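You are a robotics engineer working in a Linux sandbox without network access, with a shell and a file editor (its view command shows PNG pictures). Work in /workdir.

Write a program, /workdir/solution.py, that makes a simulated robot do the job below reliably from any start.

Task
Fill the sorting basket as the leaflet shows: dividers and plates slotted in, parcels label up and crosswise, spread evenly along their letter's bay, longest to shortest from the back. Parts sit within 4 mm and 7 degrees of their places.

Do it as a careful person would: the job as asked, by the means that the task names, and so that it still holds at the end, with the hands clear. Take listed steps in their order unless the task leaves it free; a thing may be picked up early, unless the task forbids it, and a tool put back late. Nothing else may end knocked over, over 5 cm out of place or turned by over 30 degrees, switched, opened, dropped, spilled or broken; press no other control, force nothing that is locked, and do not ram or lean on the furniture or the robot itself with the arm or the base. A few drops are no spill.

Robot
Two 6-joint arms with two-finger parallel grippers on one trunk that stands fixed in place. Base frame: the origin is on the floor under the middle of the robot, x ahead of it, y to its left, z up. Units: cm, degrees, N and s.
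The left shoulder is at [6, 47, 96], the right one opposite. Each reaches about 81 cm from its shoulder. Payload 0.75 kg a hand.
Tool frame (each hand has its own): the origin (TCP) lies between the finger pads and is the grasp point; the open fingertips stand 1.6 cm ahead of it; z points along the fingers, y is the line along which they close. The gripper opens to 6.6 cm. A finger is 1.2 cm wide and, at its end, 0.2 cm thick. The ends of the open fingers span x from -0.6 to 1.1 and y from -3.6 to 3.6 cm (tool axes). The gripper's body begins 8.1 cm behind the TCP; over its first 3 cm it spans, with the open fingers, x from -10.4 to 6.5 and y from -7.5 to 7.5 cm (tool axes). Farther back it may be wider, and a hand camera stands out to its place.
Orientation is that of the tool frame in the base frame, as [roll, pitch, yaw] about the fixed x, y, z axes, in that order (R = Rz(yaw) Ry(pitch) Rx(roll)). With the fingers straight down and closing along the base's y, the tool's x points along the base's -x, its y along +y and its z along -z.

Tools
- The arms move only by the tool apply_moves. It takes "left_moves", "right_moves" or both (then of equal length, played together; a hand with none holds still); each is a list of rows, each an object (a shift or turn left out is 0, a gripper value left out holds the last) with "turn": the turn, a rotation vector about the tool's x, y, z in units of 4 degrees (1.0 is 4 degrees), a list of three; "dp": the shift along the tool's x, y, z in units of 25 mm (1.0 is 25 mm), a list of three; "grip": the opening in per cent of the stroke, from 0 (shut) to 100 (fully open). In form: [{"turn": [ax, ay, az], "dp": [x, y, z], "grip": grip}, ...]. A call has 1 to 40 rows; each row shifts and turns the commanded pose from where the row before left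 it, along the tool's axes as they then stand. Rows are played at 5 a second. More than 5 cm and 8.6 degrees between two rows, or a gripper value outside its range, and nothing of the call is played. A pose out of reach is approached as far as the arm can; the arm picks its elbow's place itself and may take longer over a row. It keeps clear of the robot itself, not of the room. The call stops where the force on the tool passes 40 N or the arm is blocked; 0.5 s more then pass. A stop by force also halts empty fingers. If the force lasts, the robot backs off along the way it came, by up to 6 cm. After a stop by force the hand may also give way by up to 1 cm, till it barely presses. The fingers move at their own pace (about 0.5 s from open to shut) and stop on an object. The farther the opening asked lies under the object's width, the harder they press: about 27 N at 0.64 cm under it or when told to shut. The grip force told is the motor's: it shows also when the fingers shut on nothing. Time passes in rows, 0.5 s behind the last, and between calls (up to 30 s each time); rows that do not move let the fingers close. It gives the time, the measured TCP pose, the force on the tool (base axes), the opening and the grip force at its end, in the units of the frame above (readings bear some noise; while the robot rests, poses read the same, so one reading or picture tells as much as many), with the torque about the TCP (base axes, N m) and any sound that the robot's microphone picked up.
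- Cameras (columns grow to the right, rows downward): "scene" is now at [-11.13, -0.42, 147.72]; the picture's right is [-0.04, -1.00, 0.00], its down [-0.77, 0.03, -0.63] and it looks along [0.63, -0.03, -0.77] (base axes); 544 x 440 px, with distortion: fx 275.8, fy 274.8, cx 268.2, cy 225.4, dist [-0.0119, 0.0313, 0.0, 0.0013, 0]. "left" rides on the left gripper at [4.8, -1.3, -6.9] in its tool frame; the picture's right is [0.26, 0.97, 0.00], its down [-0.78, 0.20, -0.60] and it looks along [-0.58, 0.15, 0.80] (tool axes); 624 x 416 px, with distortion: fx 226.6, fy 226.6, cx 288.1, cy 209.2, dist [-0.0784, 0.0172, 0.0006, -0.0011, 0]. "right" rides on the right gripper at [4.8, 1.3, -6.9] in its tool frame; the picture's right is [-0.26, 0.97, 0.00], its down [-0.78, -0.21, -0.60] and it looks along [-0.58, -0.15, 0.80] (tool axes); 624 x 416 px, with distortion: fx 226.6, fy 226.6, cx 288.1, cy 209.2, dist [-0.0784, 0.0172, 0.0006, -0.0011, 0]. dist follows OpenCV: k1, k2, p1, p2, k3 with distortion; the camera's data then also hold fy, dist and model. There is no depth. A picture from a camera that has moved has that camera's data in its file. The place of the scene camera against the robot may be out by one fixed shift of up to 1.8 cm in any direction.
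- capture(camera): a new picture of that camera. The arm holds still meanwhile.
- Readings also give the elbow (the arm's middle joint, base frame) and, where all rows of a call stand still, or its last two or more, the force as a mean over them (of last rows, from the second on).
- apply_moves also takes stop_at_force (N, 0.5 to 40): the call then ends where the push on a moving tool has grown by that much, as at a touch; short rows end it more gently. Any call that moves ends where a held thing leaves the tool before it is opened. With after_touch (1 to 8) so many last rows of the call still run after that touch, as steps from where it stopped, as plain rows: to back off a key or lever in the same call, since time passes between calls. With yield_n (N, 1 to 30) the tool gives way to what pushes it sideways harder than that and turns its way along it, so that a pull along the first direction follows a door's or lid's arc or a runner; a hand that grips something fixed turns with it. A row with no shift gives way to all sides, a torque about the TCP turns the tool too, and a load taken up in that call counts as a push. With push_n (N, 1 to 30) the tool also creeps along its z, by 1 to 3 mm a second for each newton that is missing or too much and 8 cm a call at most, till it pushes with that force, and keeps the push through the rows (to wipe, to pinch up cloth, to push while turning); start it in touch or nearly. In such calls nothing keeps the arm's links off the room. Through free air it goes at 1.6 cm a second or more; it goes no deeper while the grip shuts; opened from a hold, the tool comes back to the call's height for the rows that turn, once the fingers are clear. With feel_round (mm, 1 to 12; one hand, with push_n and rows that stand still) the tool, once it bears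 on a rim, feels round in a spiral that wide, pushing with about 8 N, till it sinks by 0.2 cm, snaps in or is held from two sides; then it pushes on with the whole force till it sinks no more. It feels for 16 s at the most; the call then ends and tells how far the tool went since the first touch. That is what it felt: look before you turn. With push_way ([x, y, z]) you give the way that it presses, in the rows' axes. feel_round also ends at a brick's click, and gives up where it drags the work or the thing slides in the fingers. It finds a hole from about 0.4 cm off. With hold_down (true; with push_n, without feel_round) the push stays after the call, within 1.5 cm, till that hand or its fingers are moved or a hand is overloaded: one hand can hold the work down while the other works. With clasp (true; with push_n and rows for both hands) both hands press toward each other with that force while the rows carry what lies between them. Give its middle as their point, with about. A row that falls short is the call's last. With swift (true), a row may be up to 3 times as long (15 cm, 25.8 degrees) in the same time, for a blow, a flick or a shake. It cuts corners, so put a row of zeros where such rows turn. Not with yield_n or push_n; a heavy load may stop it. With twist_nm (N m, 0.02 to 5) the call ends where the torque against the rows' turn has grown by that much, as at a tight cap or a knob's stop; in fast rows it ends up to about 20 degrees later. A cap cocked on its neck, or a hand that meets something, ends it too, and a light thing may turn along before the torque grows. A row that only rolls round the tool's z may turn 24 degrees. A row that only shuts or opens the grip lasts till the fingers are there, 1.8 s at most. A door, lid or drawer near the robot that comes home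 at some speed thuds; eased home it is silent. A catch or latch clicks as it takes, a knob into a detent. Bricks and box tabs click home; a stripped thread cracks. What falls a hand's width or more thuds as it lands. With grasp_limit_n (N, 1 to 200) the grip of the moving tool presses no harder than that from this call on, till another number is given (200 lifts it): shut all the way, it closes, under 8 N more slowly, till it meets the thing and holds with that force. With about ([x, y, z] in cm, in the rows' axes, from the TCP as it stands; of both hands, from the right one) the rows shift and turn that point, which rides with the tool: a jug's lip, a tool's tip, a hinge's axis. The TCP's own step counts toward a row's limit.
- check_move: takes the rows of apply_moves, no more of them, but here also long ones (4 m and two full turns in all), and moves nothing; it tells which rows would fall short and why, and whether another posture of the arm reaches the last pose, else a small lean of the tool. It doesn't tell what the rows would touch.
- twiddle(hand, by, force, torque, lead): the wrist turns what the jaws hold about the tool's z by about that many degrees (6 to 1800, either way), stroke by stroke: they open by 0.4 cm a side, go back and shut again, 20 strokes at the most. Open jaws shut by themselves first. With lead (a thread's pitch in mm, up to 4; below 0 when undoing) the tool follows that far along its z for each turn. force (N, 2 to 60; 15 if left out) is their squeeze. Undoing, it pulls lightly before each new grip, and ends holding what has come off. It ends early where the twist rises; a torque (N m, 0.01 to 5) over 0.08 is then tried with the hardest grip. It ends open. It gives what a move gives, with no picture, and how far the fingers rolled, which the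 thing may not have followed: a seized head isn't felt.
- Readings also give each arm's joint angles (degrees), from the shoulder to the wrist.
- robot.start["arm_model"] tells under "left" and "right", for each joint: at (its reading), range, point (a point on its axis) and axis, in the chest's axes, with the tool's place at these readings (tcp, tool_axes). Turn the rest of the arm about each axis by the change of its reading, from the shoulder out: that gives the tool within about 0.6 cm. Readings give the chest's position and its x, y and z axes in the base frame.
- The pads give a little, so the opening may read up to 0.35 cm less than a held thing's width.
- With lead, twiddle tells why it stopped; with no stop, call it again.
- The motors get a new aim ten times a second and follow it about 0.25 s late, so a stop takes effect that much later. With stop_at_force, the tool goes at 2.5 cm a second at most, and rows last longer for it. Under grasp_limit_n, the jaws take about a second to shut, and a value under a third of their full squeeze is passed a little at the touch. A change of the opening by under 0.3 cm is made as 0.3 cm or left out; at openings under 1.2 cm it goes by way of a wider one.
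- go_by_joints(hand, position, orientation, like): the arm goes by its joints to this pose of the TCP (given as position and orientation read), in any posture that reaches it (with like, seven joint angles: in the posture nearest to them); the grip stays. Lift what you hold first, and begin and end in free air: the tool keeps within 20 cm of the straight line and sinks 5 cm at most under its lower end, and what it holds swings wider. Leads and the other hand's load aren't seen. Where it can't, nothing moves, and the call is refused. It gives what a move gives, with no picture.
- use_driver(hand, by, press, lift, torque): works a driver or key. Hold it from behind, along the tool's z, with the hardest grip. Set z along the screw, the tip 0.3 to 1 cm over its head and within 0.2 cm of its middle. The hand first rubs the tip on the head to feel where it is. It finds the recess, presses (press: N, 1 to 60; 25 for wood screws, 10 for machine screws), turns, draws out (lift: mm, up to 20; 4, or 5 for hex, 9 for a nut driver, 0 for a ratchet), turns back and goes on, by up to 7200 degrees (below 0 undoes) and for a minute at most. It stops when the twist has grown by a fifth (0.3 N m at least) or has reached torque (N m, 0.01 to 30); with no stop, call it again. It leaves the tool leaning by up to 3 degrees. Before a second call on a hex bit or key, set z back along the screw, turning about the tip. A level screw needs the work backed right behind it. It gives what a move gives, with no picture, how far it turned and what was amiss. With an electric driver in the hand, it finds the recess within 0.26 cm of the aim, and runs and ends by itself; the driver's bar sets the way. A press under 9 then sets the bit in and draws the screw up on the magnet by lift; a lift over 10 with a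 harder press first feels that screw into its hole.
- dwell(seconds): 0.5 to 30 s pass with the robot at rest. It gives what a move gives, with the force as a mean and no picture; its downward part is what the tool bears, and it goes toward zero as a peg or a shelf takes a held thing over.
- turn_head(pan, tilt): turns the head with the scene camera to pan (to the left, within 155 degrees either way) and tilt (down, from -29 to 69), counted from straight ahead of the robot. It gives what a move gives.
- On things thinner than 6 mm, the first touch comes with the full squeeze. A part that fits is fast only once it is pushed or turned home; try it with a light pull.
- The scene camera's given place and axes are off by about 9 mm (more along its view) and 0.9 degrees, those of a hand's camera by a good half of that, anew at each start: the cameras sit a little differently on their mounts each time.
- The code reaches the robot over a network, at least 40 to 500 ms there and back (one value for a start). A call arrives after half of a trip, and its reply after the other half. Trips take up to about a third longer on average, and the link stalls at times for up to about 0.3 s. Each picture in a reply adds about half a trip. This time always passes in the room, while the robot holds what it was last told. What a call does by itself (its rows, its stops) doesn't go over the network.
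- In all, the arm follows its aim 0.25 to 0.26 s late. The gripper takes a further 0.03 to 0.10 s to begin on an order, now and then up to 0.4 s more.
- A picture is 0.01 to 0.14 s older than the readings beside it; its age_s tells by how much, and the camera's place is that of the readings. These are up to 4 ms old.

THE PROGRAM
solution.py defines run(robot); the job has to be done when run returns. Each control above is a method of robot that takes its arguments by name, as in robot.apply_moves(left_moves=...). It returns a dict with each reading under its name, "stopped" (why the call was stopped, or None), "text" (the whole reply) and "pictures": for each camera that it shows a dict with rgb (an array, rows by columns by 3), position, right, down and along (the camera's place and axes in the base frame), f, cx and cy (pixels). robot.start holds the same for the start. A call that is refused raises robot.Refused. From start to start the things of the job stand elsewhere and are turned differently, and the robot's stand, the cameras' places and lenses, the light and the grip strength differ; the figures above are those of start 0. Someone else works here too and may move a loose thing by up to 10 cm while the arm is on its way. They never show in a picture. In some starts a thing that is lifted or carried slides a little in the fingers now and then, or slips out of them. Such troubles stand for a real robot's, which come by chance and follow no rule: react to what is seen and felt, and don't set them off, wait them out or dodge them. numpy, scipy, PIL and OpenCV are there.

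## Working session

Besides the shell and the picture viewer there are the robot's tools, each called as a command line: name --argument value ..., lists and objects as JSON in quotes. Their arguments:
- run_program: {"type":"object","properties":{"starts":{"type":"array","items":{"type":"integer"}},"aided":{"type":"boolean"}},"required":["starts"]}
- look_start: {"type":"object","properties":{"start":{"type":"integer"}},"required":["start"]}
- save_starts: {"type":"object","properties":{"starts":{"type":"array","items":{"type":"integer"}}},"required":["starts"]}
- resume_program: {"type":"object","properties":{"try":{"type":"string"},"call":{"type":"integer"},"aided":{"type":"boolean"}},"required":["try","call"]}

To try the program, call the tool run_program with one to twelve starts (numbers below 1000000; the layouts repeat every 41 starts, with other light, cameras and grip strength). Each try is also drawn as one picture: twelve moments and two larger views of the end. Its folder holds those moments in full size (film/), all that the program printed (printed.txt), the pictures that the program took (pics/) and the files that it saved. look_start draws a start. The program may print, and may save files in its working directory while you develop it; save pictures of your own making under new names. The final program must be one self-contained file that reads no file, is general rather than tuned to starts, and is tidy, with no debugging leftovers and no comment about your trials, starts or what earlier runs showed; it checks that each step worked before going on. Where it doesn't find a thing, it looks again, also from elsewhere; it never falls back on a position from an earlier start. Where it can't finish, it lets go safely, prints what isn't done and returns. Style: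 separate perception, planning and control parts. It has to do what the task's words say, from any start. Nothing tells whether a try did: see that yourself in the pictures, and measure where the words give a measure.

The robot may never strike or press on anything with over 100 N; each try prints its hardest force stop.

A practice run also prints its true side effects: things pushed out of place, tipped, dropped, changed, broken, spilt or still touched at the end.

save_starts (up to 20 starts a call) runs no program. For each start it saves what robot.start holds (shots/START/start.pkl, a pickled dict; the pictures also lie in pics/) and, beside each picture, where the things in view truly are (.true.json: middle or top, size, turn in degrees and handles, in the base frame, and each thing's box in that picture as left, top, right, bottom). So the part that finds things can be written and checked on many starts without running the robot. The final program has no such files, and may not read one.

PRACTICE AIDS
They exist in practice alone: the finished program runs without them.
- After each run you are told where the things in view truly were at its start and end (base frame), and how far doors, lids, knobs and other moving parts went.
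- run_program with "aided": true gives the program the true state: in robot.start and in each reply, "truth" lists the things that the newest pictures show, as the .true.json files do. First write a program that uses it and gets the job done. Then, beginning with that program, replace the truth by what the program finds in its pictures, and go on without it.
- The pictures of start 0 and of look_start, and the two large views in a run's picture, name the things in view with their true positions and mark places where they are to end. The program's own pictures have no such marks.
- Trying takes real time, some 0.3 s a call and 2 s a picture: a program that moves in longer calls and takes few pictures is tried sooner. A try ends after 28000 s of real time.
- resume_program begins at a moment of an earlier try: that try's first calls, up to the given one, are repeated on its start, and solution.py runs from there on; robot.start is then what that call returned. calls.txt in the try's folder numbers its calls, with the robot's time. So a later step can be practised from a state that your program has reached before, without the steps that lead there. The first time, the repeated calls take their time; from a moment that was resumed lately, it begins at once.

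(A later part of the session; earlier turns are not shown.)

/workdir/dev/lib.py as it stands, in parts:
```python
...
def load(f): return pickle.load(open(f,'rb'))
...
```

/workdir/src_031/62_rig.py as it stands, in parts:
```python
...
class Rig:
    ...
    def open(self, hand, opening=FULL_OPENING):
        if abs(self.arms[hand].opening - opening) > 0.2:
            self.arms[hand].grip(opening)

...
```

```bash
cd /workdir; for s in 80 60 64 65 66 69; do echo "== $s"; grep -n -E "^slide|both|review|EXC|STOP|^end" runs/032_start$s/log.txt | cut -c1-190; done
```

```text
== 80
3:slide to [-11.02   1.94] t=154 real 235 call 59 v26
6:    both [-0.02  0.12  0.2 ] at [-7.57  2.06 -0.04] lead [[-0.4, -0.2, 0.6], [-0.2, 0.2, 0.1]] [1.38, 1.38]
7:    both [-0.   -0.   -0.03] at [-9.89  1.99 -0.01] lead [[-0.5, -0.2, 0.7], [-0.3, 0.2, 0.1]] [1.38, 1.38]
8:    both [-0.06  0.01  0.03] at [-10.73   2.12   0.13] lead [[-0.5, -0.2, 0.6], [-0.4, 0.1, 0.1]] [1.38, 1.36]
199:review t=1312 real 1314 call 652 v140
220:slide to [0. 0.] t=1364 real 1356 call 674 v151
223:    both [-0.04  0.16 -0.04] at [-3.38  0.2  -0.59] lead [[0.3, -0.3, 0.1], [0.4, -0.5, -0.5]] [1.4, 1.46]
224:    both [-0.02 -0.01 -0.19] at [-1.   -0.06 -0.4 ] lead [[0.2, -0.3, 0.0], [0.4, -0.5, -0.5]] [1.4, 1.46]
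225:    both [-0.06  0.07  0.17] at [-0.44 -0.   -0.13] lead [[0.2, -0.3, 0.0], [0.5, -0.5, -0.5]] [1.4, 1.46]
226:    both [-0.01 -0.01  0.04] at [-0.23 -0.01  0.11] lead [[0.3, -0.3, 0.0], [0.6, -0.5, -0.5]] [1.4, 1.46]
227:    both [ 0.11 -0.04 -0.01] at [ 0.04 -0.11  0.23] lead [[0.4, -0.1, 0.0], [0.5, -0.4, -0.5]] [1.4, 1.46]
228:    both [ 0.04 -0.05 -0.15] at [ 0.12 -0.16  0.04] lead [[0.4, 0.0, 0.0], [0.4, -0.3, -0.5]] [1.4, 1.46]
229:    both [-0.03 -0.01  0.38] at [ 0.12 -0.06  0.38] lead [[0.2, 0.1, 0.3], [0.3, -0.2, -0.5]] [1.4, 1.46]
230:    both [-0.09 -0.1  -0.16] at [ 0.03 -0.08  0.28] lead [[0.2, 0.2, 0.5], [0.0, -0.1, -0.4]] [1.4, 1.46]
231:    both [-0.  0.  0.] at [ 0.04 -0.07  0.17] lead [[0.2, 0.3, 0.5], [-0.0, 0.0, -0.4]] [1.39, 1.46]
233:review t=1432 real 1448 call 725 v173
250:end t=1469 real 1473 call 742 v181 drags 1
== 60
3:slide to [-11.56   0.48] t=148 real 228 call 60 v26
6:    both [0.   0.02 0.02] at [-8.14  0.83  0.78] lead [[-0.1, -0.1, 0.6], [-0.7, -0.4, -0.5]] [1.39, 1.43]
7:    both [-0.03 -0.   -0.03] at [-10.54   0.55   0.16] lead [[-0.1, -0.1, 0.6], [-0.7, -0.4, -0.4]] [1.39, 1.43]
8:    both [0.04 0.01 0.05] at [-11.17   0.56  -0.03] lead [[-0.2, -0.1, 0.5], [-0.7, -0.4, -0.5]] [1.39, 1.43]
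110:  EXC Trouble('something is in the way of the left arm')
199:review t=1162 real 1167 call 611 v139
221:slide to [0. 0.] t=1215 real 1209 call 637 v152
224:    both [ 0.05  0.03 -0.01] at [-3.43 -0.03 -1.05] lead [[0.3, -0.3, -0.1], [0.7, -0.4, -0.6]] [1.43, 1.41]
225:    both [-0.04 -0.03 -0.19] at [-1.03 -0.04 -0.24] lead [[0.2, -0.2, -0.2], [0.7, -0.5, -0.6]] [1.41, 1.41]
226:    both [0.03 0.02 0.19] at [-0.25 -0.02  0.26] lead [[0.2, -0.2, -0.1], [0.6, -0.4, -0.7]] [1.43, 1.41]
227:    both [0.05 0.05 0.15] at [-0.12  0.05  0.29] lead [[0.3, -0.1, -0.2], [0.7, -0.4, -0.7]] [1.43, 1.41]
228:    both [-0.08 -0.03 -0.09] at [-0.11  0.05  0.14] lead [[0.4, -0.1, -0.1], [0.6, -0.4, -0.7]] [1.41, 1.41]
229:    both [ 0.02 -0.01 -0.03] at [0.01 0.06 0.07] lead [[0.4, -0.2, -0.1], [0.6, -0.4, -0.7]] [1.41, 1.41]
231:review t=1273 real 1276 call 680 v168
248:end t=1316 real 1308 call 698 v176 drags 2
== 64
3:slide to [-11.2   -1.98] t=138 real 217 call 56 v26
6:    both [-0.09 -0.15 -0.47] at [-7.74 -1.9   0.74] lead [[-0.1, -0.1, 0.6], [-0.9, -0.0, -0.4]] [1.43, 1.43]
7:    both [ 0.01  0.01 -0.02] at [-10.29  -2.07  -0.11] lead [[-0.0, -0.0, 0.6], [-0.7, -0.0, -0.5]] [1.43, 1.43]
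8:    both [ 0. -0. -0.] at [-10.89  -1.97  -0.08] lead [[-0.1, -0.1, 0.5], [-0.7, -0.1, -0.4]] [1.43, 1.43]
180:  STOP 552 stopped in row 7 (left hand): the held thing left the tool; the commanded pose is now the measured one
181:  EXC Trouble('a move was stopped: stopped in row 7 (left hand): the held thing left the tool; the commanded pose is now the measured one')
237:review t=1396 real 1406 call 728 v160
254:slide to [0. 0.] t=1424 real 1430 call 744 v168
257:    both [ 0.01 -0.14 -0.49] at [-3.63 -0.45 -1.88] lead [[0.5, -0.0, -0.0], [0.5, -0.0, -0.8]] [1.41, 1.43]
258:    both [-0.03 -0.01 -0.01] at [-1.19  0.02 -0.64] lead [[0.4, -0.2, -0.1], [0.7, -0.3, -0.9]] [1.41, 1.41]
259:    both [0.03 0.01 0.02] at [-0.28  0.02  0.12] lead [[0.4, -0.1, -0.1], [0.6, -0.3, -0.9]] [1.41, 1.41]
260:    both [-0.01  0.01  0.03] at [-0.22  0.06  0.19] lead [[0.6, -0.1, -0.1], [0.7, -0.3, -0.9]] [1.41, 1.43]
261:    both [0.08 0.05 0.53] at [0.12 0.09 1.01] lead [[0.6, -0.1, -0.1], [0.4, -0.2, -0.9]] [1.41, 1.43]
262:    both [-0.12 -0.07 -0.48] at [0.04 0.03 0.51] lead [[0.6, 0.1, -0.1], [0.1, -0.1, -0.9]] [1.41, 1.43]
263:    both [ 0.04  0.01 -0.01] at [0.1  0.04 0.44] lead [[0.7, 0.2, -0.1], [-0.1, 0.1, -0.9]] [1.41, 1.41]
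264:    both [-0.01 -0.   -0.05] at [0.11 0.04 0.38] lead [[0.6, 0.3, -0.1], [-0.3, 0.1, -0.9]] [1.41, 1.41]
265:    both [ 0.01 -0.    0.02] at [0.13 0.04 0.36] lead [[0.6, 0.3, -0.1], [-0.5, 0.2, -0.9]] [1.41, 1.41]
266:    both [-0.    0.    0.05] at [0.13 0.04 0.38] lead [[0.5, 0.4, -0.1], [-0.7, 0.2, -0.9]] [1.41, 1.41]
267:    both [-0.05  0.01  0.16] at [0.1  0.04 0.5 ] lead [[0.5, 0.4, -0.1], [-1.0, 0.3, -0.9]] [1.41, 1.41]
268:    both [ 0.05  0.01 -0.03] at [0.16 0.05 0.46] lead [[0.5, 0.5, -0.1], [-1.2, 0.3, -0.9]] [1.41, 1.41]
269:    both [-0.   -0.01 -0.13] at [0.15 0.05 0.31] lead [[0.4, 0.6, -0.1], [-1.4, 0.4, -0.9]] [1.41, 1.41]
270:    both [-0.03 -0.01 -0.01] at [0.11 0.04 0.24] lead [[0.3, 0.6, -0.1], [-1.6, 0.4, -0.9]] [1.41, 1.41]
272:review t=1499 real 1520 call 810 v200
290:end t=1542 real 1548 call 831 v210 drags 3
== 65
3:slide to [-13.     0.87] t=140 real 206 call 59 v26
6:    both [ 0.26 -0.04 -0.15] at [-9.05  0.66 -0.52] lead [[-0.8, 0.1, -0.3], [-0.7, -0.0, -0.4]] [1.48, 1.45]
7:    both [0.03 0.   0.01] at [-11.97   0.93  -0.02] lead [[-0.6, 0.2, -0.1], [-0.5, -0.1, -0.3]] [1.5, 1.45]
8:    both [0.06 0.01 0.03] at [-12.64   0.97   0.07] lead [[-0.6, 0.1, -0.1], [-0.5, -0.1, -0.2]] [1.5, 1.47]
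106:  EXC Trouble('something is in the way of the left arm')
113:  EXC Trouble('something is in the way of the left arm')
217:review t=1292 real 1307 call 684 v154
238:slide to [0. 0.] t=1354 real 1358 call 713 v168
241:    both [-0.1  -0.07  0.12] at [-3.51 -0.06 -0.64] lead [[0.4, -0.2, -0.2], [0.4, -0.4, -0.6]] [1.43, 1.43]
242:    both [ 0.04 -0.02 -0.09] at [-1.09 -0.06 -0.26] lead [[0.4, -0.2, -0.3], [0.5, -0.5, -0.7]] [1.43, 1.43]
243:    both [ 0.05  0.03 -0.14] at [-0.31  0.01 -0.31] lead [[0.4, -0.2, -0.3], [0.6, -0.5, -0.7]] [1.43, 1.43]
244:    both [-0.05 -0.01  0.16] at [-0.13  0.    0.08] lead [[0.4, -0.2, -0.3], [0.6, -0.6, -0.7]] [1.43, 1.44]
245:    both [-0.04 -0.   -0.08] at [-0.04 -0.01  0.06] lead [[0.4, -0.2, -0.3], [0.5, -0.5, -0.8]] [1.43, 1.44]
247:review t=1410 real 1428 call 753 v182
264:end t=1440 real 1449 call 768 v189 drags 2
== 66
3:slide to [-12.98  -2.11] t=147 real 225 call 59 v26
6:    both [0.07 0.08 0.4 ] at [-9.41 -2.07 -0.72] lead [[-0.9, 0.1, -0.6], [-0.1, 0.1, 0.7]] [1.45, 1.42]
7:    both [ 0.02 -0.06 -0.09] at [-11.87  -2.    -0.25] lead [[-0.9, 0.1, -0.5], [-0.1, -0.0, 0.5]] [1.45, 1.42]
8:    both [0.01 0.01 0.04] at [-12.59  -1.95  -0.07] lead [[-1.0, 0.0, -0.5], [-0.2, -0.1, 0.5]] [1.45, 1.42]
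70:slide to [-16.96  -4.15] t=532 real 592 call 257 v66
73:    both [-0.05  0.07  0.19] at [-15.28  -3.66   0.4 ] lead [[-0.4, -0.3, -0.3], [-0.3, -0.1, 0.3]] [1.42, 1.42]
74:    both [ 0.07 -0.   -0.01] at [-16.32  -4.19   0.16] lead [[-0.4, 0.0, -0.2], [-0.4, 0.2, 0.4]] [1.42, 1.42]
75:    both [ 0.03 -0.07 -0.05] at [-16.66  -4.15  -0.49] lead [[-0.6, -0.0, -0.0], [-0.4, 0.1, 0.4]] [1.42, 1.42]
76:    both [0.02 0.03 0.06] at [-16.89  -4.07  -0.6 ] lead [[-0.8, -0.1, -0.0], [-0.2, 0.1, 0.4]] [1.42, 1.42]
89:slide to [-12.98  -2.11] t=652 real 721 call 325 v83
92:    both [0.05 0.06 0.19] at [-14.6   -2.53  -1.2 ] lead [[0.1, 0.2, -0.0], [0.7, -0.1, -0.6]] [1.42, 1.49]
93:    both [ 0.02  0.02 -0.05] at [-13.45  -1.65  -0.05] lead [[0.1, -0.2, 0.0], [0.7, -0.4, -0.6]] [1.42, 1.49]
203:review t=1310 real 1319 call 657 v161
224:slide to [0. 0.] t=1358 real 1361 call 679 v172
227:    both [ 0.04 -0.05 -0.15] at [-3.76 -0.14 -0.68] lead [[0.4, 0.1, -0.8], [0.9, -0.3, -1.0]] [1.42, 1.45]
228:    both [ 0.05 -0.01 -0.09] at [-1.09  0.06  0.  ] lead [[0.4, 0.1, -0.9], [0.8, -0.5, -1.1]] [1.42, 1.45]
229:    both [-0.01 -0.    0.03] at [-0.31  0.03  0.28] lead [[0.4, 0.1, -0.9], [0.8, -0.4, -1.1]] [1.42, 1.45]
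230:    both [-0.02  0.02  0.09] at [-0.24  0.04  0.32] lead [[0.6, 0.1, -0.9], [0.8, -0.4, -1.1]] [1.42, 1.45]
231:    both [0.02 0.02 0.06] at [0.05 0.07 0.35] lead [[0.6, 0.2, -0.9], [0.7, -0.4, -1.2]] [1.42, 1.45]
232:    both [ 0.02 -0.01  0.03] at [0.1  0.05 0.37] lead [[0.5, 0.2, -0.9], [0.5, -0.4, -1.2]] [1.45, 1.45]
233:    both [-0.03 -0.02 -0.08] at [0.1  0.03 0.31] lead [[0.5, 0.3, -0.9], [0.3, -0.3, -1.1]] [1.45, 1.45]
234:    both [ 0.02 -0.   -0.05] at [0.15 0.02 0.22] lead [[0.4, 0.3, -0.9], [0.1, -0.3, -1.1]] [1.45, 1.45]
235:    both [-0.    0.01 -0.01] at [0.19 0.01 0.13] lead [[0.3, 0.3, -0.9], [-0.1, -0.2, -1.1]] [1.45, 1.45]
236:    both [-0.02  0.05  0.31] at [0.18 0.05 0.42] lead [[0.1, 0.4, -0.9], [-0.3, -0.2, -1.1]] [1.42, 1.45]
237:    both [ 0.   -0.03 -0.22] at [0.18 0.02 0.18] lead [[0.0, 0.4, -0.9], [-0.6, -0.1, -1.1]] [1.42, 1.42]
238:    both [ 0.01 -0.01  0.07] at [0.2  0.   0.23] lead [[-0.1, 0.4, -0.9], [-0.8, -0.1, -1.1]] [1.42, 1.42]
239:    both [-0.02  0.   -0.08] at [ 0.17 -0.    0.12] lead [[-0.3, 0.5, -0.9], [-1.1, -0.1, -1.1]] [1.42, 1.42]
240:    both [-0.04 -0.01 -0.02] at [ 0.12 -0.02  0.06] lead [[-0.4, 0.5, -0.9], [-1.2, -0.0, -1.1]] [1.42, 1.42]
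243:review t=1431 real 1455 call 746 v205
261:end t=1467 real 1479 call 760 v211 drags 0
== 69
3:slide to [-5.9  -1.94] t=147 real 227 call 58 v26
6:    both [ 0.16 -0.08  0.04] at [-3.25 -1.92 -0.49] lead [[-1.0, 0.1, -0.7], [-0.8, -0.6, -0.6]] [1.4, 1.43]
7:    both [-0.01  0.04  0.05] at [-4.88 -2.25 -0.04] lead [[-1.2, 0.4, -0.7], [-1.0, -0.4, -0.6]] [1.4, 1.43]
8:    both [ 0.01 -0.05 -0.1 ] at [-5.46 -2.1  -0.25] lead [[-1.3, 0.4, -0.7], [-1.1, -0.4, -0.6]] [1.4, 1.43]
193:review t=1141 real 1147 call 580 v137
210:slide to [0. 0.] t=1166 real 1169 call 596 v145
213:    both [ 0.09 -0.02  0.12] at [-1.97 -0.28 -0.21] lead [[0.4, 0.3, -0.6], [0.6, -0.0, -0.1]] [1.43, 1.4]
214:    both [0.01 0.03 0.15] at [-0.65  0.06  0.33] lead [[0.5, 0.3, -0.6], [0.6, 0.0, -0.2]] [1.43, 1.4]
215:    both [ 0.01 -0.02  0.08] at [-0.17  0.15  0.39] lead [[0.6, 0.3, -0.6], [0.6, -0.1, -0.1]] [1.43, 1.4]
216:    both [ 0.01  0.02 -0.09] at [-0.02  0.08  0.42] lead [[0.7, 0.3, -0.6], [0.4, -0.0, -0.2]] [1.43, 1.4]
217:    both [ 0.05 -0.02 -0.25] at [0.11 0.12 0.1 ] lead [[0.7, 0.3, -0.6], [0.3, -0.1, -0.1]] [1.43, 1.4]
218:    both [-0.09 -0.03 -0.02] at [0.04 0.1  0.06] lead [[0.6, 0.2, -0.6], [0.1, -0.2, -0.1]] [1.43, 1.4]
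219:    both [0.06 0.06 0.39] at [0.11 0.16 0.45] lead [[0.5, 0.1, -0.6], [0.1, -0.3, -0.1]] [1.43, 1.4]
220:    both [-0.05 -0.03 -0.26] at [0.07 0.11 0.14] lead [[0.5, 0.1, -0.6], [-0.1, -0.3, -0.1]] [1.43, 1.4]
221:    both [ 0.   -0.01 -0.04] at [0.07 0.1  0.09] lead [[0.5, -0.0, -0.6], [-0.2, -0.4, -0.2]] [1.43, 1.4]
222:    both [0.03 0.06 0.08] at [0.1  0.15 0.15] lead [[0.4, -0.1, -0.7], [-0.3, -0.4, -0.2]] [1.43, 1.4]
223:    both [-0.01 -0.06  0.06] at [0.09 0.08 0.21] lead [[0.3, -0.2, -0.7], [-0.5, -0.5, -0.2]] [1.43, 1.4]
224:    both [0.02 0.   0.18] at [0.1  0.07 0.37] lead [[0.3, -0.2, -0.7], [-0.6, -0.5, -0.2]] [1.43, 1.4]
225:    both [-0.03  0.01 -0.14] at [ 0.04 -0.06  0.09] lead [[0.3, -0.1, -0.7], [-0.7, -0.4, -0.2]] [1.43, 1.4]
227:review t=1228 real 1251 call 659 v175
247:end t=1259 real 1277 call 676 v183 drags 5
```

```bash
cd /workdir && cat src/60_arm.py && cat src/54_basket_plans.py
```

```text
# ======================================================================================================================
# Control: one arm
# ======================================================================================================================

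class Slack:
    """Learns how far each joint rests from its command: it sags under weight and trails by its friction."""

    # For each joint: a constant part, a part for each kg cm of weight, the trail, and the trail for each kg cm.
    TYPICAL = np.array([(0, 0, 0.12, 0), (0, 0.0095, 0.1, 0.006), (0, 0.009, 0.4, 0), (0, 0.04, 0.2, 0),
                        (0, 0.03, 0.2, 0), (0, 0, 0.2, 0)])
    SPREAD = np.array([(0.05, 0, 0.1, 0), (0.2, 0.002, 0.2, 0.002), (0.2, 0.004, 0.2, 0.002), (0.1, 0.02, 0.1, 0.01),
                       (0.15, 0.02, 0.1, 0.01), (0.05, 0, 0.1, 0)])
    SCATTER = np.array([0.13, 0.2, 0.3, 0.2, 0.22, 0.22])

    def __init__(self, hand):
        self.hand = hand
        self.weights, self.doubt = self.TYPICAL.copy(), None
        self.distrust()

    def distrust(self):
        """Makes it as quick to learn as at first."""
        self.doubt = np.array([np.diag(row ** 2) for row in self.SPREAD])

    def _terms(self, joints, direction):
        moment = gravity_moments(self.hand, joints)
        return np.stack([np.ones_like(moment), moment, -direction + 0 * moment, -direction * abs(moment)], axis=-1)

    def predict(self, joints, direction=0.0):
        """Reading minus command, for joints that move in these directions; 0 stands for a joint that stays."""
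        return (self._terms(joints, direction) * self.weights).sum(axis=-1)

    def learn(self, joints, direction, seen):
        scatter = self.SCATTER.copy()
        scatter[1:3] *= max(72 / (joints[2] - 11), 1.0)  # shoulder and elbow land less surely in a stretched arm
        for joint, terms in enumerate(self._terms(joints, direction)):
            if direction[joint]:
                self.doubt[joint, 0, 0] += 0.02 ** 2
                spread = self.doubt[joint] @ terms
                gain = spread / (terms @ spread + scatter[joint] ** 2)
                self.weights[joint] += gain * np.clip(seen[joint] - terms @ self.weights[joint], -0.8, 0.8)
                self.doubt[joint] -= np.outer(gain, spread)


def play(robot, commands, **options):
    """Plays joint commands as rows, given for one arm or for both."""
    rows = {arm.hand + "_moves": arm.rows(mine) for arm, mine in commands.items()}
    count = max(map(len, rows.values()))
    rows = {name: mine + [{"dp": [0, 0, 0]}] * (count - len(mine)) for name, mine in rows.items()}
    for first in range(0, count, 40):
        reply = robot.apply_moves(**{name: mine[first:first + 40] for name, mine in rows.items()}, **options)
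        for arm, mine in commands.items():
            arm.read(reply)
            arm.command = arm.at_ease if reply["stopped"] else mine[-1]
        if reply["stopped"]:
            raise Trouble(f"a move was stopped: {reply['stopped']}")


class Arm:
    """Moves one arm to true tool poses, making up for its errors, sag and friction."""

    def __init__(self, robot, hand, calibration):
        self.robot, self.hand, self.calibration = robot, hand, calibration
        self.slack = Slack(hand)
        self.reading = self.opening = self.force = None
        self.read(robot.start)
        self.command = self.at_ease

    def read(self, reply):
        self.reading = solve_joints(self.hand, read_tool(reply, self.hand), np.inf)
        self.opening, self.force = reply[self.hand + "_width"], np.array(reply[self.hand + "_wrist_force"])

    @property
    def at_ease(self):
        """The command under which the arm stays where it is and presses on nothing."""
        return self.reading - self.slack.predict(self.reading)

    @property
    def model(self):
        return self.calibration.models[self.hand]

    @property
    def joints(self):
        return self.model.joints(self.reading)

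    @property
    def tool(self):
        return self.model.tool(self.reading)

    def rows(self, commands):
        poses = tool_pose(self.hand, np.vstack([self.command, commands]))
        stops = [poses[0], *np.concatenate([blend(a, b, 4.9, 8.5) for a, b in zip(poses, poses[1:])])]
        steps = [to_vector(inverse(a) @ b) for a, b in zip(stops, stops[1:])]
        return [{"dp": (step[:3] / 2.5).tolist(), "turn": (step[3:] / 4).tolist()} for step in steps]

    def commands_under_load(self, motions):
        """Commands that take the tool along with these motions of the room, keeping the lead that a load needs."""
        path = solve_joints(self.hand, motions @ self.tool)
        if np.isnan(path).any():
            raise Trouble(f"the {self.hand} arm cannot reach there")
        return self.command + self.model.reading(path) - self.reading

    def relax(self):
        play(self.robot, {self: [self.at_ease]})

    def follow(self, path, speed=4.0, free=True, **options):
        """Runs along a path of true joint angles at up to this many cm a row. In free air it learns its slack."""
        start = self.reading
        path = np.vstack([start, self.model.reading(np.atleast_2d(path))])
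        reach = np.r_[0, np.cumsum(np.linalg.norm(np.diff(path, axis=0) * JOINT_LEVER, axis=1) + 1e-9)]
        easing = [speed / 2] if reach[-1] > speed else []
        steps = easing + [speed] * int(np.ceil(max(reach[-1] / speed - 1, 0))) + easing + [speed / 4]
        stations = np.cumsum(steps) / sum(steps) * reach[-1]
        aims = np.column_stack([np.interp(stations, reach, column) for column in path.T])
        direction, reached, directions = np.zeros(6), start, []
        for aim in aims:
            moves = (abs(aim - reached) > 0.1) | ((aim - reached) * direction > 0)
            direction, reached = np.where(moves, np.sign(aim - reached), direction), np.where(moves, aim, reached)
            directions.append(direction)
        play(self.robot, {self: aims - self.slack.predict(aims, np.array(directions))}, **options)
        if free:
            lag = 1.3 if np.linalg.norm(self.force) > 10 else 3.0
            if not alike(*tool_pose(self.hand, np.array([self.reading, aims[-1]])), lag, 7):
                self.relax()
                raise Trouble(f"something is in the way of the {self.hand} arm")
            last_stretch = aims[-1] - np.vstack([start, aims])[-4:][0]
            self.slack.learn(self.reading, direction * (last_stretch * direction > 0.7), self.reading - self.command)

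    def through(self, poses, speed=2.0, **options):
        """Moves the tool through those of the poses that it can reach."""
        path = solve_joints(self.hand, np.asarray(poses))
        path = path[~np.isnan(path).any(axis=1)]
        if not len(path):
            raise Trouble(f"the {self.hand} arm cannot reach there")
        self.follow(path, speed, **options)

    def line(self, goal, speed=2.0, **options):
        self.through(blend(self.tool, goal), speed, **options)

    def sinks(self, poses, lag):
        """Takes the tool slowly down through poses. Tells whether it ends less than the lag over the last of them."""
        self.through([*blend(self.tool, poses[0]), *poses[1:]], 0.75, free=False)
        return (self.tool - poses[-1])[2, 3] < lag

    def draw_up(self, height):
        """Raises the tool in short steps. At a jam it gives way sideways and pulls harder. Tells whether it got up."""
        start, jams = self.tool, 0
        while (risen := (self.tool - start)[2, 3]) < height and jams < 3:
            self.line(shift(z=risen + 1.3 + 0.6 * jams) @ start, 0.9, free=False)
            if (self.tool - start)[2, 3] < risen + 0.4:
                start, jams = shift(*0.03 * self.force[:2].clip(-12, 12)) @ start, jams + 1
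                self.relax()
        return jams < 3

    def settle(self, goal, tolerance, point=(0, 0, 0), tries=8, free=True):
        """Corrects the pose until a point of the tool is within the tolerances (x, y, z and the turns about them).

        Every command lands with some scatter, so only the joints that are worth it are moved.
        """
        def error(reading):
            tool = self.model.tool(reading)
            place = apply(goal, [point])[0] - apply(tool, [point])[0]
            return np.r_[place, to_vector(goal @ inverse(tool))[3:]] / tolerance

        choices = [np.array(choice, bool) for choice in itertools.product((0, 1), repeat=6)][1:]
        for _ in range(tries):
            wrong = error(self.reading)
            if max(np.hypot(*wrong[:2]), *abs(wrong[2:])) < 1:
                return
            effect = np.column_stack([(wrong - error(self.reading + 0.1 * axis)) / 0.1 for axis in np.eye(6)])
            scatter = ((effect * Slack.SCATTER) ** 2).sum(axis=0)
            steps = np.zeros((len(choices), 6))
            for step, choice in zip(steps, choices):
                part = effect[:, choice]
                step[choice] = np.linalg.solve(part.T @ part + 0.1 * np.eye(choice.sum()), part.T @ wrong)
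            step = steps[np.argmin(((steps @ effect.T - wrong) ** 2).sum(axis=1) + 0.5 * (steps != 0) @ scatter)]
            before, direction = self.reading, np.sign(step)
            play(self.robot, {self: [before + step - self.slack.predict(before, direction)]})
            if free:
                self.slack.learn(self.reading, direction, self.reading - self.command)

    def grip(self, opening, limit=200.0):
        """Opens or shuts the fingers, pressing with no more than the limit. If a stop halts them, they start again."""
        row = {"grip": float(np.clip(100 * opening / FULL_OPENING, 0, 100))}
        for _ in range(3):
            reply = self.robot.apply_moves(**{self.hand + "_moves": [row]}, grasp_limit_n=limit)
            self.read(reply)
            if not reply["stopped"]:
                return
            self.command = self.at_ease


# ======================================================================================================================
# Planning: sliding the basket within reach, and feeling for a slot
# ======================================================================================================================

RIM_BACK = 6.0  # how far from the rim a hand waits
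# How far the basket may come toward the robot, over the board's edge, and still stand firm while a part is put in.
FARTHEST_SLIDE = {"divider": 15.0, "plate": 17.0, "parcel": 15.0}


def can_slide(world, goal):
    """Whether the basket gets to the goal without meeting anything on the board."""
    points = np.vstack([apply(pose, box_edges(-half, half, 1.0)) for pose, half in world.boxes() + world.stands
                        if not world.in_basket(pose)])
    local = apply(inverse(blend(world.basket, goal)), points)
    return not (abs(local[..., :2]) < FLOOR_HALF + 1.0 + 0.2 * (local[..., 2:]).clip(0)).all(axis=-1).any()


def working_places(world, kind="parcel"):
    """Places to which the basket may be slid to bring it within reach, the usual one first."""
    x, y = world.home[:2, 3]
    usual = np.array([np.clip(40 - x, -13, 0), np.clip(-3 - y, -2, 2)])
    shifts = np.column_stack(grid(np.clip(usual[0] + [0, -2, -4, 5], -FARTHEST_SLIDE[kind], 0), range(-4, 5, 2)))
    shifts = np.vstack([usual, np.unique(shifts, axis=0)])
    return [place for place in world.home @ shift(*shifts.T) if can_slide(world, place)]


def best_working_place(world, part):
    """The basket's place at which a part is most easily brought into it, with the cost of that."""
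    best = np.inf, world.basket
    for place in working_places(world, part.kind):
        trial = world.with_basket(place)
        planner, pose = Planner(trial, part, trial.target(part)), trial.poses[part]
        cost = 0.0 if planner.drag_from(pose) else planner.from_rest(pose)[1]
        best = min(best, (cost + 0.3 * difference(place, world.basket)[0], place), key=lambda option: option[0])
    return best


def rim_grip(hand, start, goal):
    """A hand's pose in the basket frame for pinching its own half of the front rim at both poses of the basket."""
    y, lean, roll = grid((13.0, 10.0), range(-40, 41, 10), (90, -90))
    grips = shift(RIM_PINCH[0], SIDE[hand] * y, RIM_PINCH[1]) @ turn("x", 180 + lean) @ turn("z", roll) @ shift(*-PAD)
    tools, back = blend(start, goal, 4.0)[:, None] @ grips, shift(z=-RIM_BACK)
    tools = np.concatenate([[start @ grips @ back, start @ grips], tools, tools[-1:] @ back])
    costs = joint_cost(solve_joints(hand, np.swapaxes(tools, 0, 1))) + 0.03 * abs(lean) - 0.2 * y
    costs[(apply(grips, BODY_POINTS[hand])[..., 1] * SIDE[hand]).min(axis=1) < 1.8] = np.inf
    if not np.isfinite(costs.min()):
        raise Trouble(f"the basket's rim is out of the {hand} hand's reach")
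    return grips[np.argmin(costs)]


def carried_along(pose, before, after):
    """A level pose as two hands that hold it have moved it, given their tools before and after."""
    old, new = (apply(np.array(tools), [PAD])[:, 0] @ [1, 1j, 0] for tools in (before, after))
    spin = np.angle((new[1] - new[0]) / (old[1] - old[0]))
    offset = new.mean() - old.mean() * np.exp(1j * spin)
    return flat_pose(offset.real, offset.imag, 0, np.degrees(spin)) @ pose


class Entry:
    """The way of a divider or a plate into its slot.

    A plate is tilted so that one corner leads, well clear of the pocket's end. Once that corner is in, the plate is
    drawn to the pocket's end and squared up, and the pocket's walls guide the rest of it.
    """

    # How deep the leading point is, how far from the slot's end, and the share of the tilt that is left.
    STATIONS = np.array([(-0.5, 0.6, 1), (0.2, 0.6, 1), (0.85, 0.6, 1),
                         (0.85, -0.2, 0.9), (0.9, -0.2, 0.6), (0.95, -0.15, 0.3), (1.0, -0.1, 0)])

    def __init__(self, part, tilt):
        self.tilt, self.lead = tilt, shift(np.sign(tilt) * part.size[0] / 2, 0, -part.size[2] / 2)
        depth, inset, share = self.STATIONS.T
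        places = self.lead @ shift(-np.sign(tilt) * inset, 0, SLOT_DEPTH[part.kind] - depth)
        self.leads = places @ turn("y", share * tilt)

    def tools(self, slot, held):
        """The tool's poses at the stations."""
        tools = slot @ self.leads @ inverse(self.lead) @ held.final_grip
        return shift(*(slot @ self.leads - tools @ inverse(held.grip) @ self.lead)[:, :3, 3].T) @ tools

    @staticmethod
    def best(obstacles, hand, slot, held):
        """The entry with a good tilt for which the hand has reach and room."""
        def cost(entry):
            tools = entry.tools(slot, held)
            room = obstacles.clearance(apply(tools, gripper_points(hand, held.width))).min()
            lever = abs((tools[0] @ shift(*PAD) - slot @ entry.leads[0])[:3, 3] @ slot[:3, 0])
            tightness = 20 * max(0.6 - room, 0) ** 2 if room > LEAST_CLEARANCE else np.inf
            return joint_cost(solve_joints(hand, tools)) + tightness + 0.5 * lever - 0.4 * abs(entry.tilt)

        tilts = (0, 16, -16, 12, -12) if held.part.kind == "plate" else (0,)
        return min((Entry(held.part, tilt) for tilt in tilts), key=cost)


class SlotSearch:
    """Where a slot may truly lie, given the places at which a part did not go in. All in the slot's frame."""

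    CATCH, SCATTER = 0.13, 0.17

    def __init__(self, part, tilted):
        self.ends = np.array([(-0.45, 0, 0), (0.45, 0, 0)]) * part.size * (not tilted)
        self.counts = np.array([part.kind == "plate" and not tilted, 1, 0])  # which errors keep the part out
        across, more = grid(*[np.arange(-0.6, 0.61, 0.05)] * 2)
        if part.kind == "plate":
            self.offsets = shift(more * self.counts[0], across)
        else:
            self.offsets = flat_pose(0, across, 0, np.degrees(more / self.ends[1, 0]))
        self.chances = (1 + (across ** 2 + more ** 2) / 0.3 ** 2) ** -2.5

    def _nearness(self, offset, width):
        gaps = (apply(self.offsets, self.ends) - apply(offset, self.ends)[..., None, :, :]) * self.counts
        return np.exp(-0.5 * (gaps ** 2).sum(axis=-1).max(axis=-1) / width ** 2)

    def failed_at(self, lead):
        self.chances *= 1 - 0.85 * self._nearness(lead, self.CATCH)

    def best_guess(self):
        """The likeliest pose of the slot."""
        return self.offsets[np.argmax(self._nearness(self.offsets, self.SCATTER) @ self.chances)]
```

```bash
cd /workdir && ls runs/031_start80/pics | grep png | tail -110 | tr '\n' ' '; echo; sed -n '760,835p' runs/031_start80/calls.txt | cut -c1-200
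```

```text
651_left.png 660_left.png 661_right.png 666_left.png 667_right.png 676_right.png 679_right.png 683_right.png 687_left.png 701_left.png 702_right.png 711_right.png 714_right.png 720_right.png 722_right.png 730_right.png 733_right.png 740_right.png 742_scene.png 744_right.png 746_right.png 748_right.png 750_right.png 752_right.png 754_right.png 756_right.png 758_right.png 760_right.png 762_right.png 765_left.png 768_right.png 780_left.png 781_right.png 784_left.png 785_right.png 787_left.png 788_right.png 790_left.png 791_right.png 793_left.png 794_right.png 796_left.png 797_right.png 799_left.png 800_right.png 802_left.png 803_right.png 805_left.png 806_right.png 808_left.png 809_right.png 811_left.png 812_right.png 814_left.png 815_right.png 817_left.png 818_right.png 820_left.png 821_right.png 832_scene.png 834_right.png 836_scene.png 838_right.png 840_right.png 842_right.png 844_right.png 846_right.png 848_right.png 850_right.png 852_right.png 854_right.png 858_left.png 861_right.png 869_left.png 870_right.png 872_left.png 873_right.png 875_left.png 876_right.png 888_scene.png 890_right.png 892_right.png 894_right.png 896_right.png 899_left.png 902_left.png 904_left.png 907_right.png 909_right.png 911_right.png 931_right.png 933_scene.png 935_right.png 937_right.png 939_right.png 941_right.png 943_right.png 945_right.png 947_right.png 949_right.png 951_right.png 953_right.png 955_right.png 957_right.png 959_right.png 961_right.png 964_left.png 968_right.png 991_right.png 993_right.png 
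760 1510.4 s capture
761 1510.7 s capture
762 1511.8 s apply_moves
763 1512.1 s capture
764 1512.5 s capture
765 1513.6 s apply_moves
766 1514.6 s apply_moves
767 1515.7 s apply_moves
768 1517.7 s apply_moves
769 1518.8 s apply_moves
770 1520.0 s apply_moves
771 1522.1 s apply_moves
772 1523.3 s apply_moves
773 1529.1 s apply_moves
774 1534.2 s apply_moves
775 1534.4 s capture
776 1538.8 s apply_moves
777 1539.0 s capture
778 1543.2 s apply_moves
779 1543.4 s capture
780 1547.8 s apply_moves
781 1548.0 s capture
782 1551.1 s apply_moves
783 1551.4 s capture
784 1554.3 s apply_moves
785 1554.6 s capture
786 1556.6 s apply_moves
787 1556.8 s capture
788 1560.1 s apply_moves
789 1560.3 s capture
790 1564.5 s apply_moves
791 1564.8 s capture
792 1569.3 s apply_moves
793 1569.6 s capture
794 1574.5 s apply_moves
795 1574.7 s capture
796 1578.6 s apply_moves
797 1578.8 s capture
798 1583.8 s apply_moves
799 1585.0 s apply_moves
800 1590.9 s apply_moves
801 1591.1 s capture
802 1592.5 s apply_moves
803 1595.8 s apply_moves
804 1596.1 s capture
805 1598.2 s apply_moves
806 1599.2 s apply_moves
807 1601.1 s apply_moves
808 1602.1 s apply_moves
809 1603.2 s apply_moves
810 1604.9 s apply_moves
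811 1609.0 s apply_moves
812 1609.3 s capture
813 1609.7 s capture
814 1611.8 s apply_moves
815 1612.0 s capture
816 1612.4 s capture
817 1613.7 s apply_moves
818 1613.9 s capture
819 1614.3 s capture
820 1615.4 s apply_moves
821 1616.4 s apply_moves
822 1618.4 s apply_moves
823 1620.6 s apply_moves
824 1622.1 s apply_moves
825 1623.3 s apply_moves
826 1625.2 s apply_moves
827 1626.4 s apply_moves
828 1631.7 s apply_moves
829 1635.2 s apply_moves
830 1635.5 s capture
831 1639.7 s apply_moves
832 1639.9 s capture
833 1643.8 s apply_moves
834 1644.0 s capture
835 1648.2 s apply_moves
```

```bash
cd /workdir && awk '{printf "%s:%s%s ", $1, $2, ($4=="capture"?"C":($4=="apply_moves"?"m":$4))}' runs/031_start80/calls.txt | tr ' ' '\n' | sed -n '660,935p' | tr '\n' ' '; echo; python3 - <<'E'
import json,glob
for n in (780,784,787,790,793,796,799,802,805,808,811,814,817,820):
    d=json.load(open(f'runs/031_start80/pics/{n}_left.json'));e=json.load(open(f'runs/031_start80/pics/{n+1}_right.json'))
    print(n,d.get('position'),e.get('position'),d.get('time_s'))
E
```

```text
660:1370.8m 661:1371.8m 662:1372.9m 663:1374.9m 664:1376.5m 665:1376.7C 666:1383.2m 667:1383.4C 668:1384.8m 669:1386.3m 670:1388.1m 671:1389.1m 672:1391.3m 673:1393.6m 674:1399.4m 675:1399.7C 676:1402.8m 677:1403.8m 678:1404.1C 679:1405.3m 680:1406.2m 681:1407.2m 682:1410.4m 683:1411.5m 684:1411.8C 685:1415.4m 686:1415.7C 687:1419.8m 688:1420.1C 689:1422.9m 690:1423.1C 691:1426.6m 692:1426.8C 693:1431.4m 694:1431.7C 695:1435.8m 696:1436.0C 697:1439.6m 698:1439.8C 699:1443.5m 700:1443.7C 701:1447.5m 702:1447.7C 703:1452.3m 704:1452.5C 705:1456.0m 706:1456.2C 707:1460.8m 708:1466.0m 709:1466.2C 710:1467.6m 711:1471.2m 712:1471.4C 713:1473.5m 714:1474.5m 715:1475.5m 716:1476.4m 717:1477.4m 718:1479.5m 719:1480.6m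 720:1481.6m 721:1482.9m 722:1484.1m 723:1488.0m 724:1488.3C 725:1488.7C 726:1490.6m 727:1490.8C 728:1491.2C 729:1492.6m 730:1492.8C 731:1493.2C 732:1494.3m 733:1494.6C 734:1495.0C 735:1496.1m 736:1496.4C 737:1496.8C 738:1497.9m 739:1498.1C 740:1498.5C 741:1499.7m 742:1499.9C 743:1500.3C 744:1501.4m 745:1501.6C 746:1502.1C 747:1503.3m 748:1503.5C 749:1503.9C 750:1505.0m 751:1505.2C 752:1505.6C 753:1506.7m 754:1506.9C 755:1507.3C 756:1508.4m 757:1508.6C 758:1509.0C 759:1510.1m 760:1510.4C 761:1510.7C 762:1511.8m 763:1512.1C 764:1512.5C 765:1513.6m 766:1514.6m 767:1515.7m 768:1517.7m 769:1518.8m 770:1520.0m 771:1522.1m 772:1523.3m 773:1529.1m 774:1534.2m 775:1534.4C 776:1538.8m 777:1539.0C 778:1543.2m 779:1543.4C 780:1547.8m 781:1548.0C 782:1551.1m 783:1551.4C 784:1554.3m 785:1554.6C 786:1556.6m 787:1556.8C 788:1560.1m 789:1560.3C 790:1564.5m 791:1564.8C 792:1569.3m 793:1569.6C 794:1574.5m 795:1574.7C 796:1578.6m 797:1578.8C 798:1583.8m 799:1585.0m 800:1590.9m 801:1591.1C 802:1592.5m 803:1595.8m 804:1596.1C 805:1598.2m 806:1599.2m 807:1601.1m 808:1602.1m 809:1603.2m 810:1604.9m 811:1609.0m 812:1609.3C 813:1609.7C 814:1611.8m 815:1612.0C 816:1612.4C 817:1613.7m 818:1613.9C 819:1614.3C 820:1615.4m 821:1616.4m 822:1618.4m 823:1620.6m 824:1622.1m 825:1623.3m 826:1625.2m 827:1626.4m 828:1631.7m 829:1635.2m 830:1635.5C 831:1639.7m 832:1639.9C 833:1643.8m 834:1644.0C 835:1648.2m 836:1648.4C 837:1654.7m 838:1655.0C 839:1660.9m 840:1669.1m 841:1669.3C 842:1678.6m 843:1679.7m 844:1679.9C 845:1683.8m 846:1684.1C 847:1691.4m 848:1696.6m 849:1696.9C 850:1709.7m 851:1709.9C 852:1713.1m 853:1713.3C 854:1714.7m 855:1716.5m 856:1717.4m 857:1718.4m 858:1720.8m 859:1721.9m 860:1722.8m 861:1723.8m 862:1725.6m 863:1727.9m 864:1728.9m 865:1729.8m 866:1730.8m 867:1731.7m 868:1732.7m 869:1733.8m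 870:1736.6m 871:1737.8m 872:1738.0C 873:1748.1m 874:1748.3C 875:1752.5m 876:1752.7C 877:1755.5m 878:1755.7C 879:1759.0m 880:1759.2C 881:1763.1m 882:1763.3C 883:1765.7m 884:1765.9C 885:1768.7m 886:1769.0C 887:1771.5m 888:1771.8C 889:1774.5m 890:1774.7C 891:1777.4m 892:1777.7C 893:1783.0m 894:1783.2C 895:1786.8m 896:1787.0C 897:1789.5m 898:1789.8C 899:1796.2m 900:1796.4C 901:1799.3m 902:1799.5C 903:1805.3m 904:1810.3m 905:1810.6C 906:1845.7m 907:1851.3m 908:1851.5C 909:1853.0m 910:1854.8m 911:1855.8m 912:1856.8m 913:1857.7m 914:1859.8m 915:1860.7m 916:1861.7m 917:1862.6m 918:1864.2m 919:1866.7m 920:1867.6m 921:1868.6m 922:1869.5m 923:1870.5m 924:1871.4m 925:1872.4m 926:1873.3m 927:1874.3m 928:1875.5m 929:1877.8m 930:1879.0m 931:1879.2C 932:1883.2m 933:1883.5C 934:1884.9m 935:1886.7m 
780 [34.4, -5.69, 94.84] [34.48, -22.67, 94.03] None
784 [36.75, -6.01, 94.84] [36.68, -22.93, 93.98] None
787 [37.5, -5.89, 94.9] [37.36, -22.78, 93.99] None
790 [37.74, -5.91, 94.93] [37.68, -22.79, 94.01] None
793 [37.76, -5.93, 94.93] [37.74, -22.85, 94.03] None
796 [37.87, -5.91, 94.91] [37.89, -22.83, 94.01] None
799 [37.87, -6.01, 94.9] [38.01, -22.96, 93.95] None
802 [37.8, -5.99, 94.77] [37.99, -22.95, 93.85] None
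805 [37.67, -5.71, 94.59] [37.67, -22.68, 93.65] None
808 [37.66, -5.7, 94.59] [37.66, -22.68, 93.65] None
811 [37.64, -5.7, 94.59] [37.64, -22.69, 93.64] None
814 [37.53, -5.76, 94.61] [37.56, -22.73, 93.69] None
817 [37.51, -5.82, 94.75] [37.53, -22.76, 93.82] None
820 [37.5, -5.86, 94.77] [37.52, -22.8, 93.84] None
```

```bash
cd /workdir && python3 - <<'E'
import cv2,numpy as np
ns=[780,784,787,796,799,802,805,808,811,814,817,820]
ims=[]
for n in ns:
    im=cv2.imread(f'runs/031_start80/pics/{n+1}_right.png');im=cv2.resize(im,None,fx=.72,fy=.72,interpolation=cv2.INTER_AREA)
    cv2.putText(im,str(n+1),(5,20),0,.7,(0,0,255),2);ims.append(im)
cv2.imwrite('tmp/m.png',np.vstack([np.hstack(ims[i:i+4]) for i in range(0,12,4)]))
E
```

```text
(no output)
```

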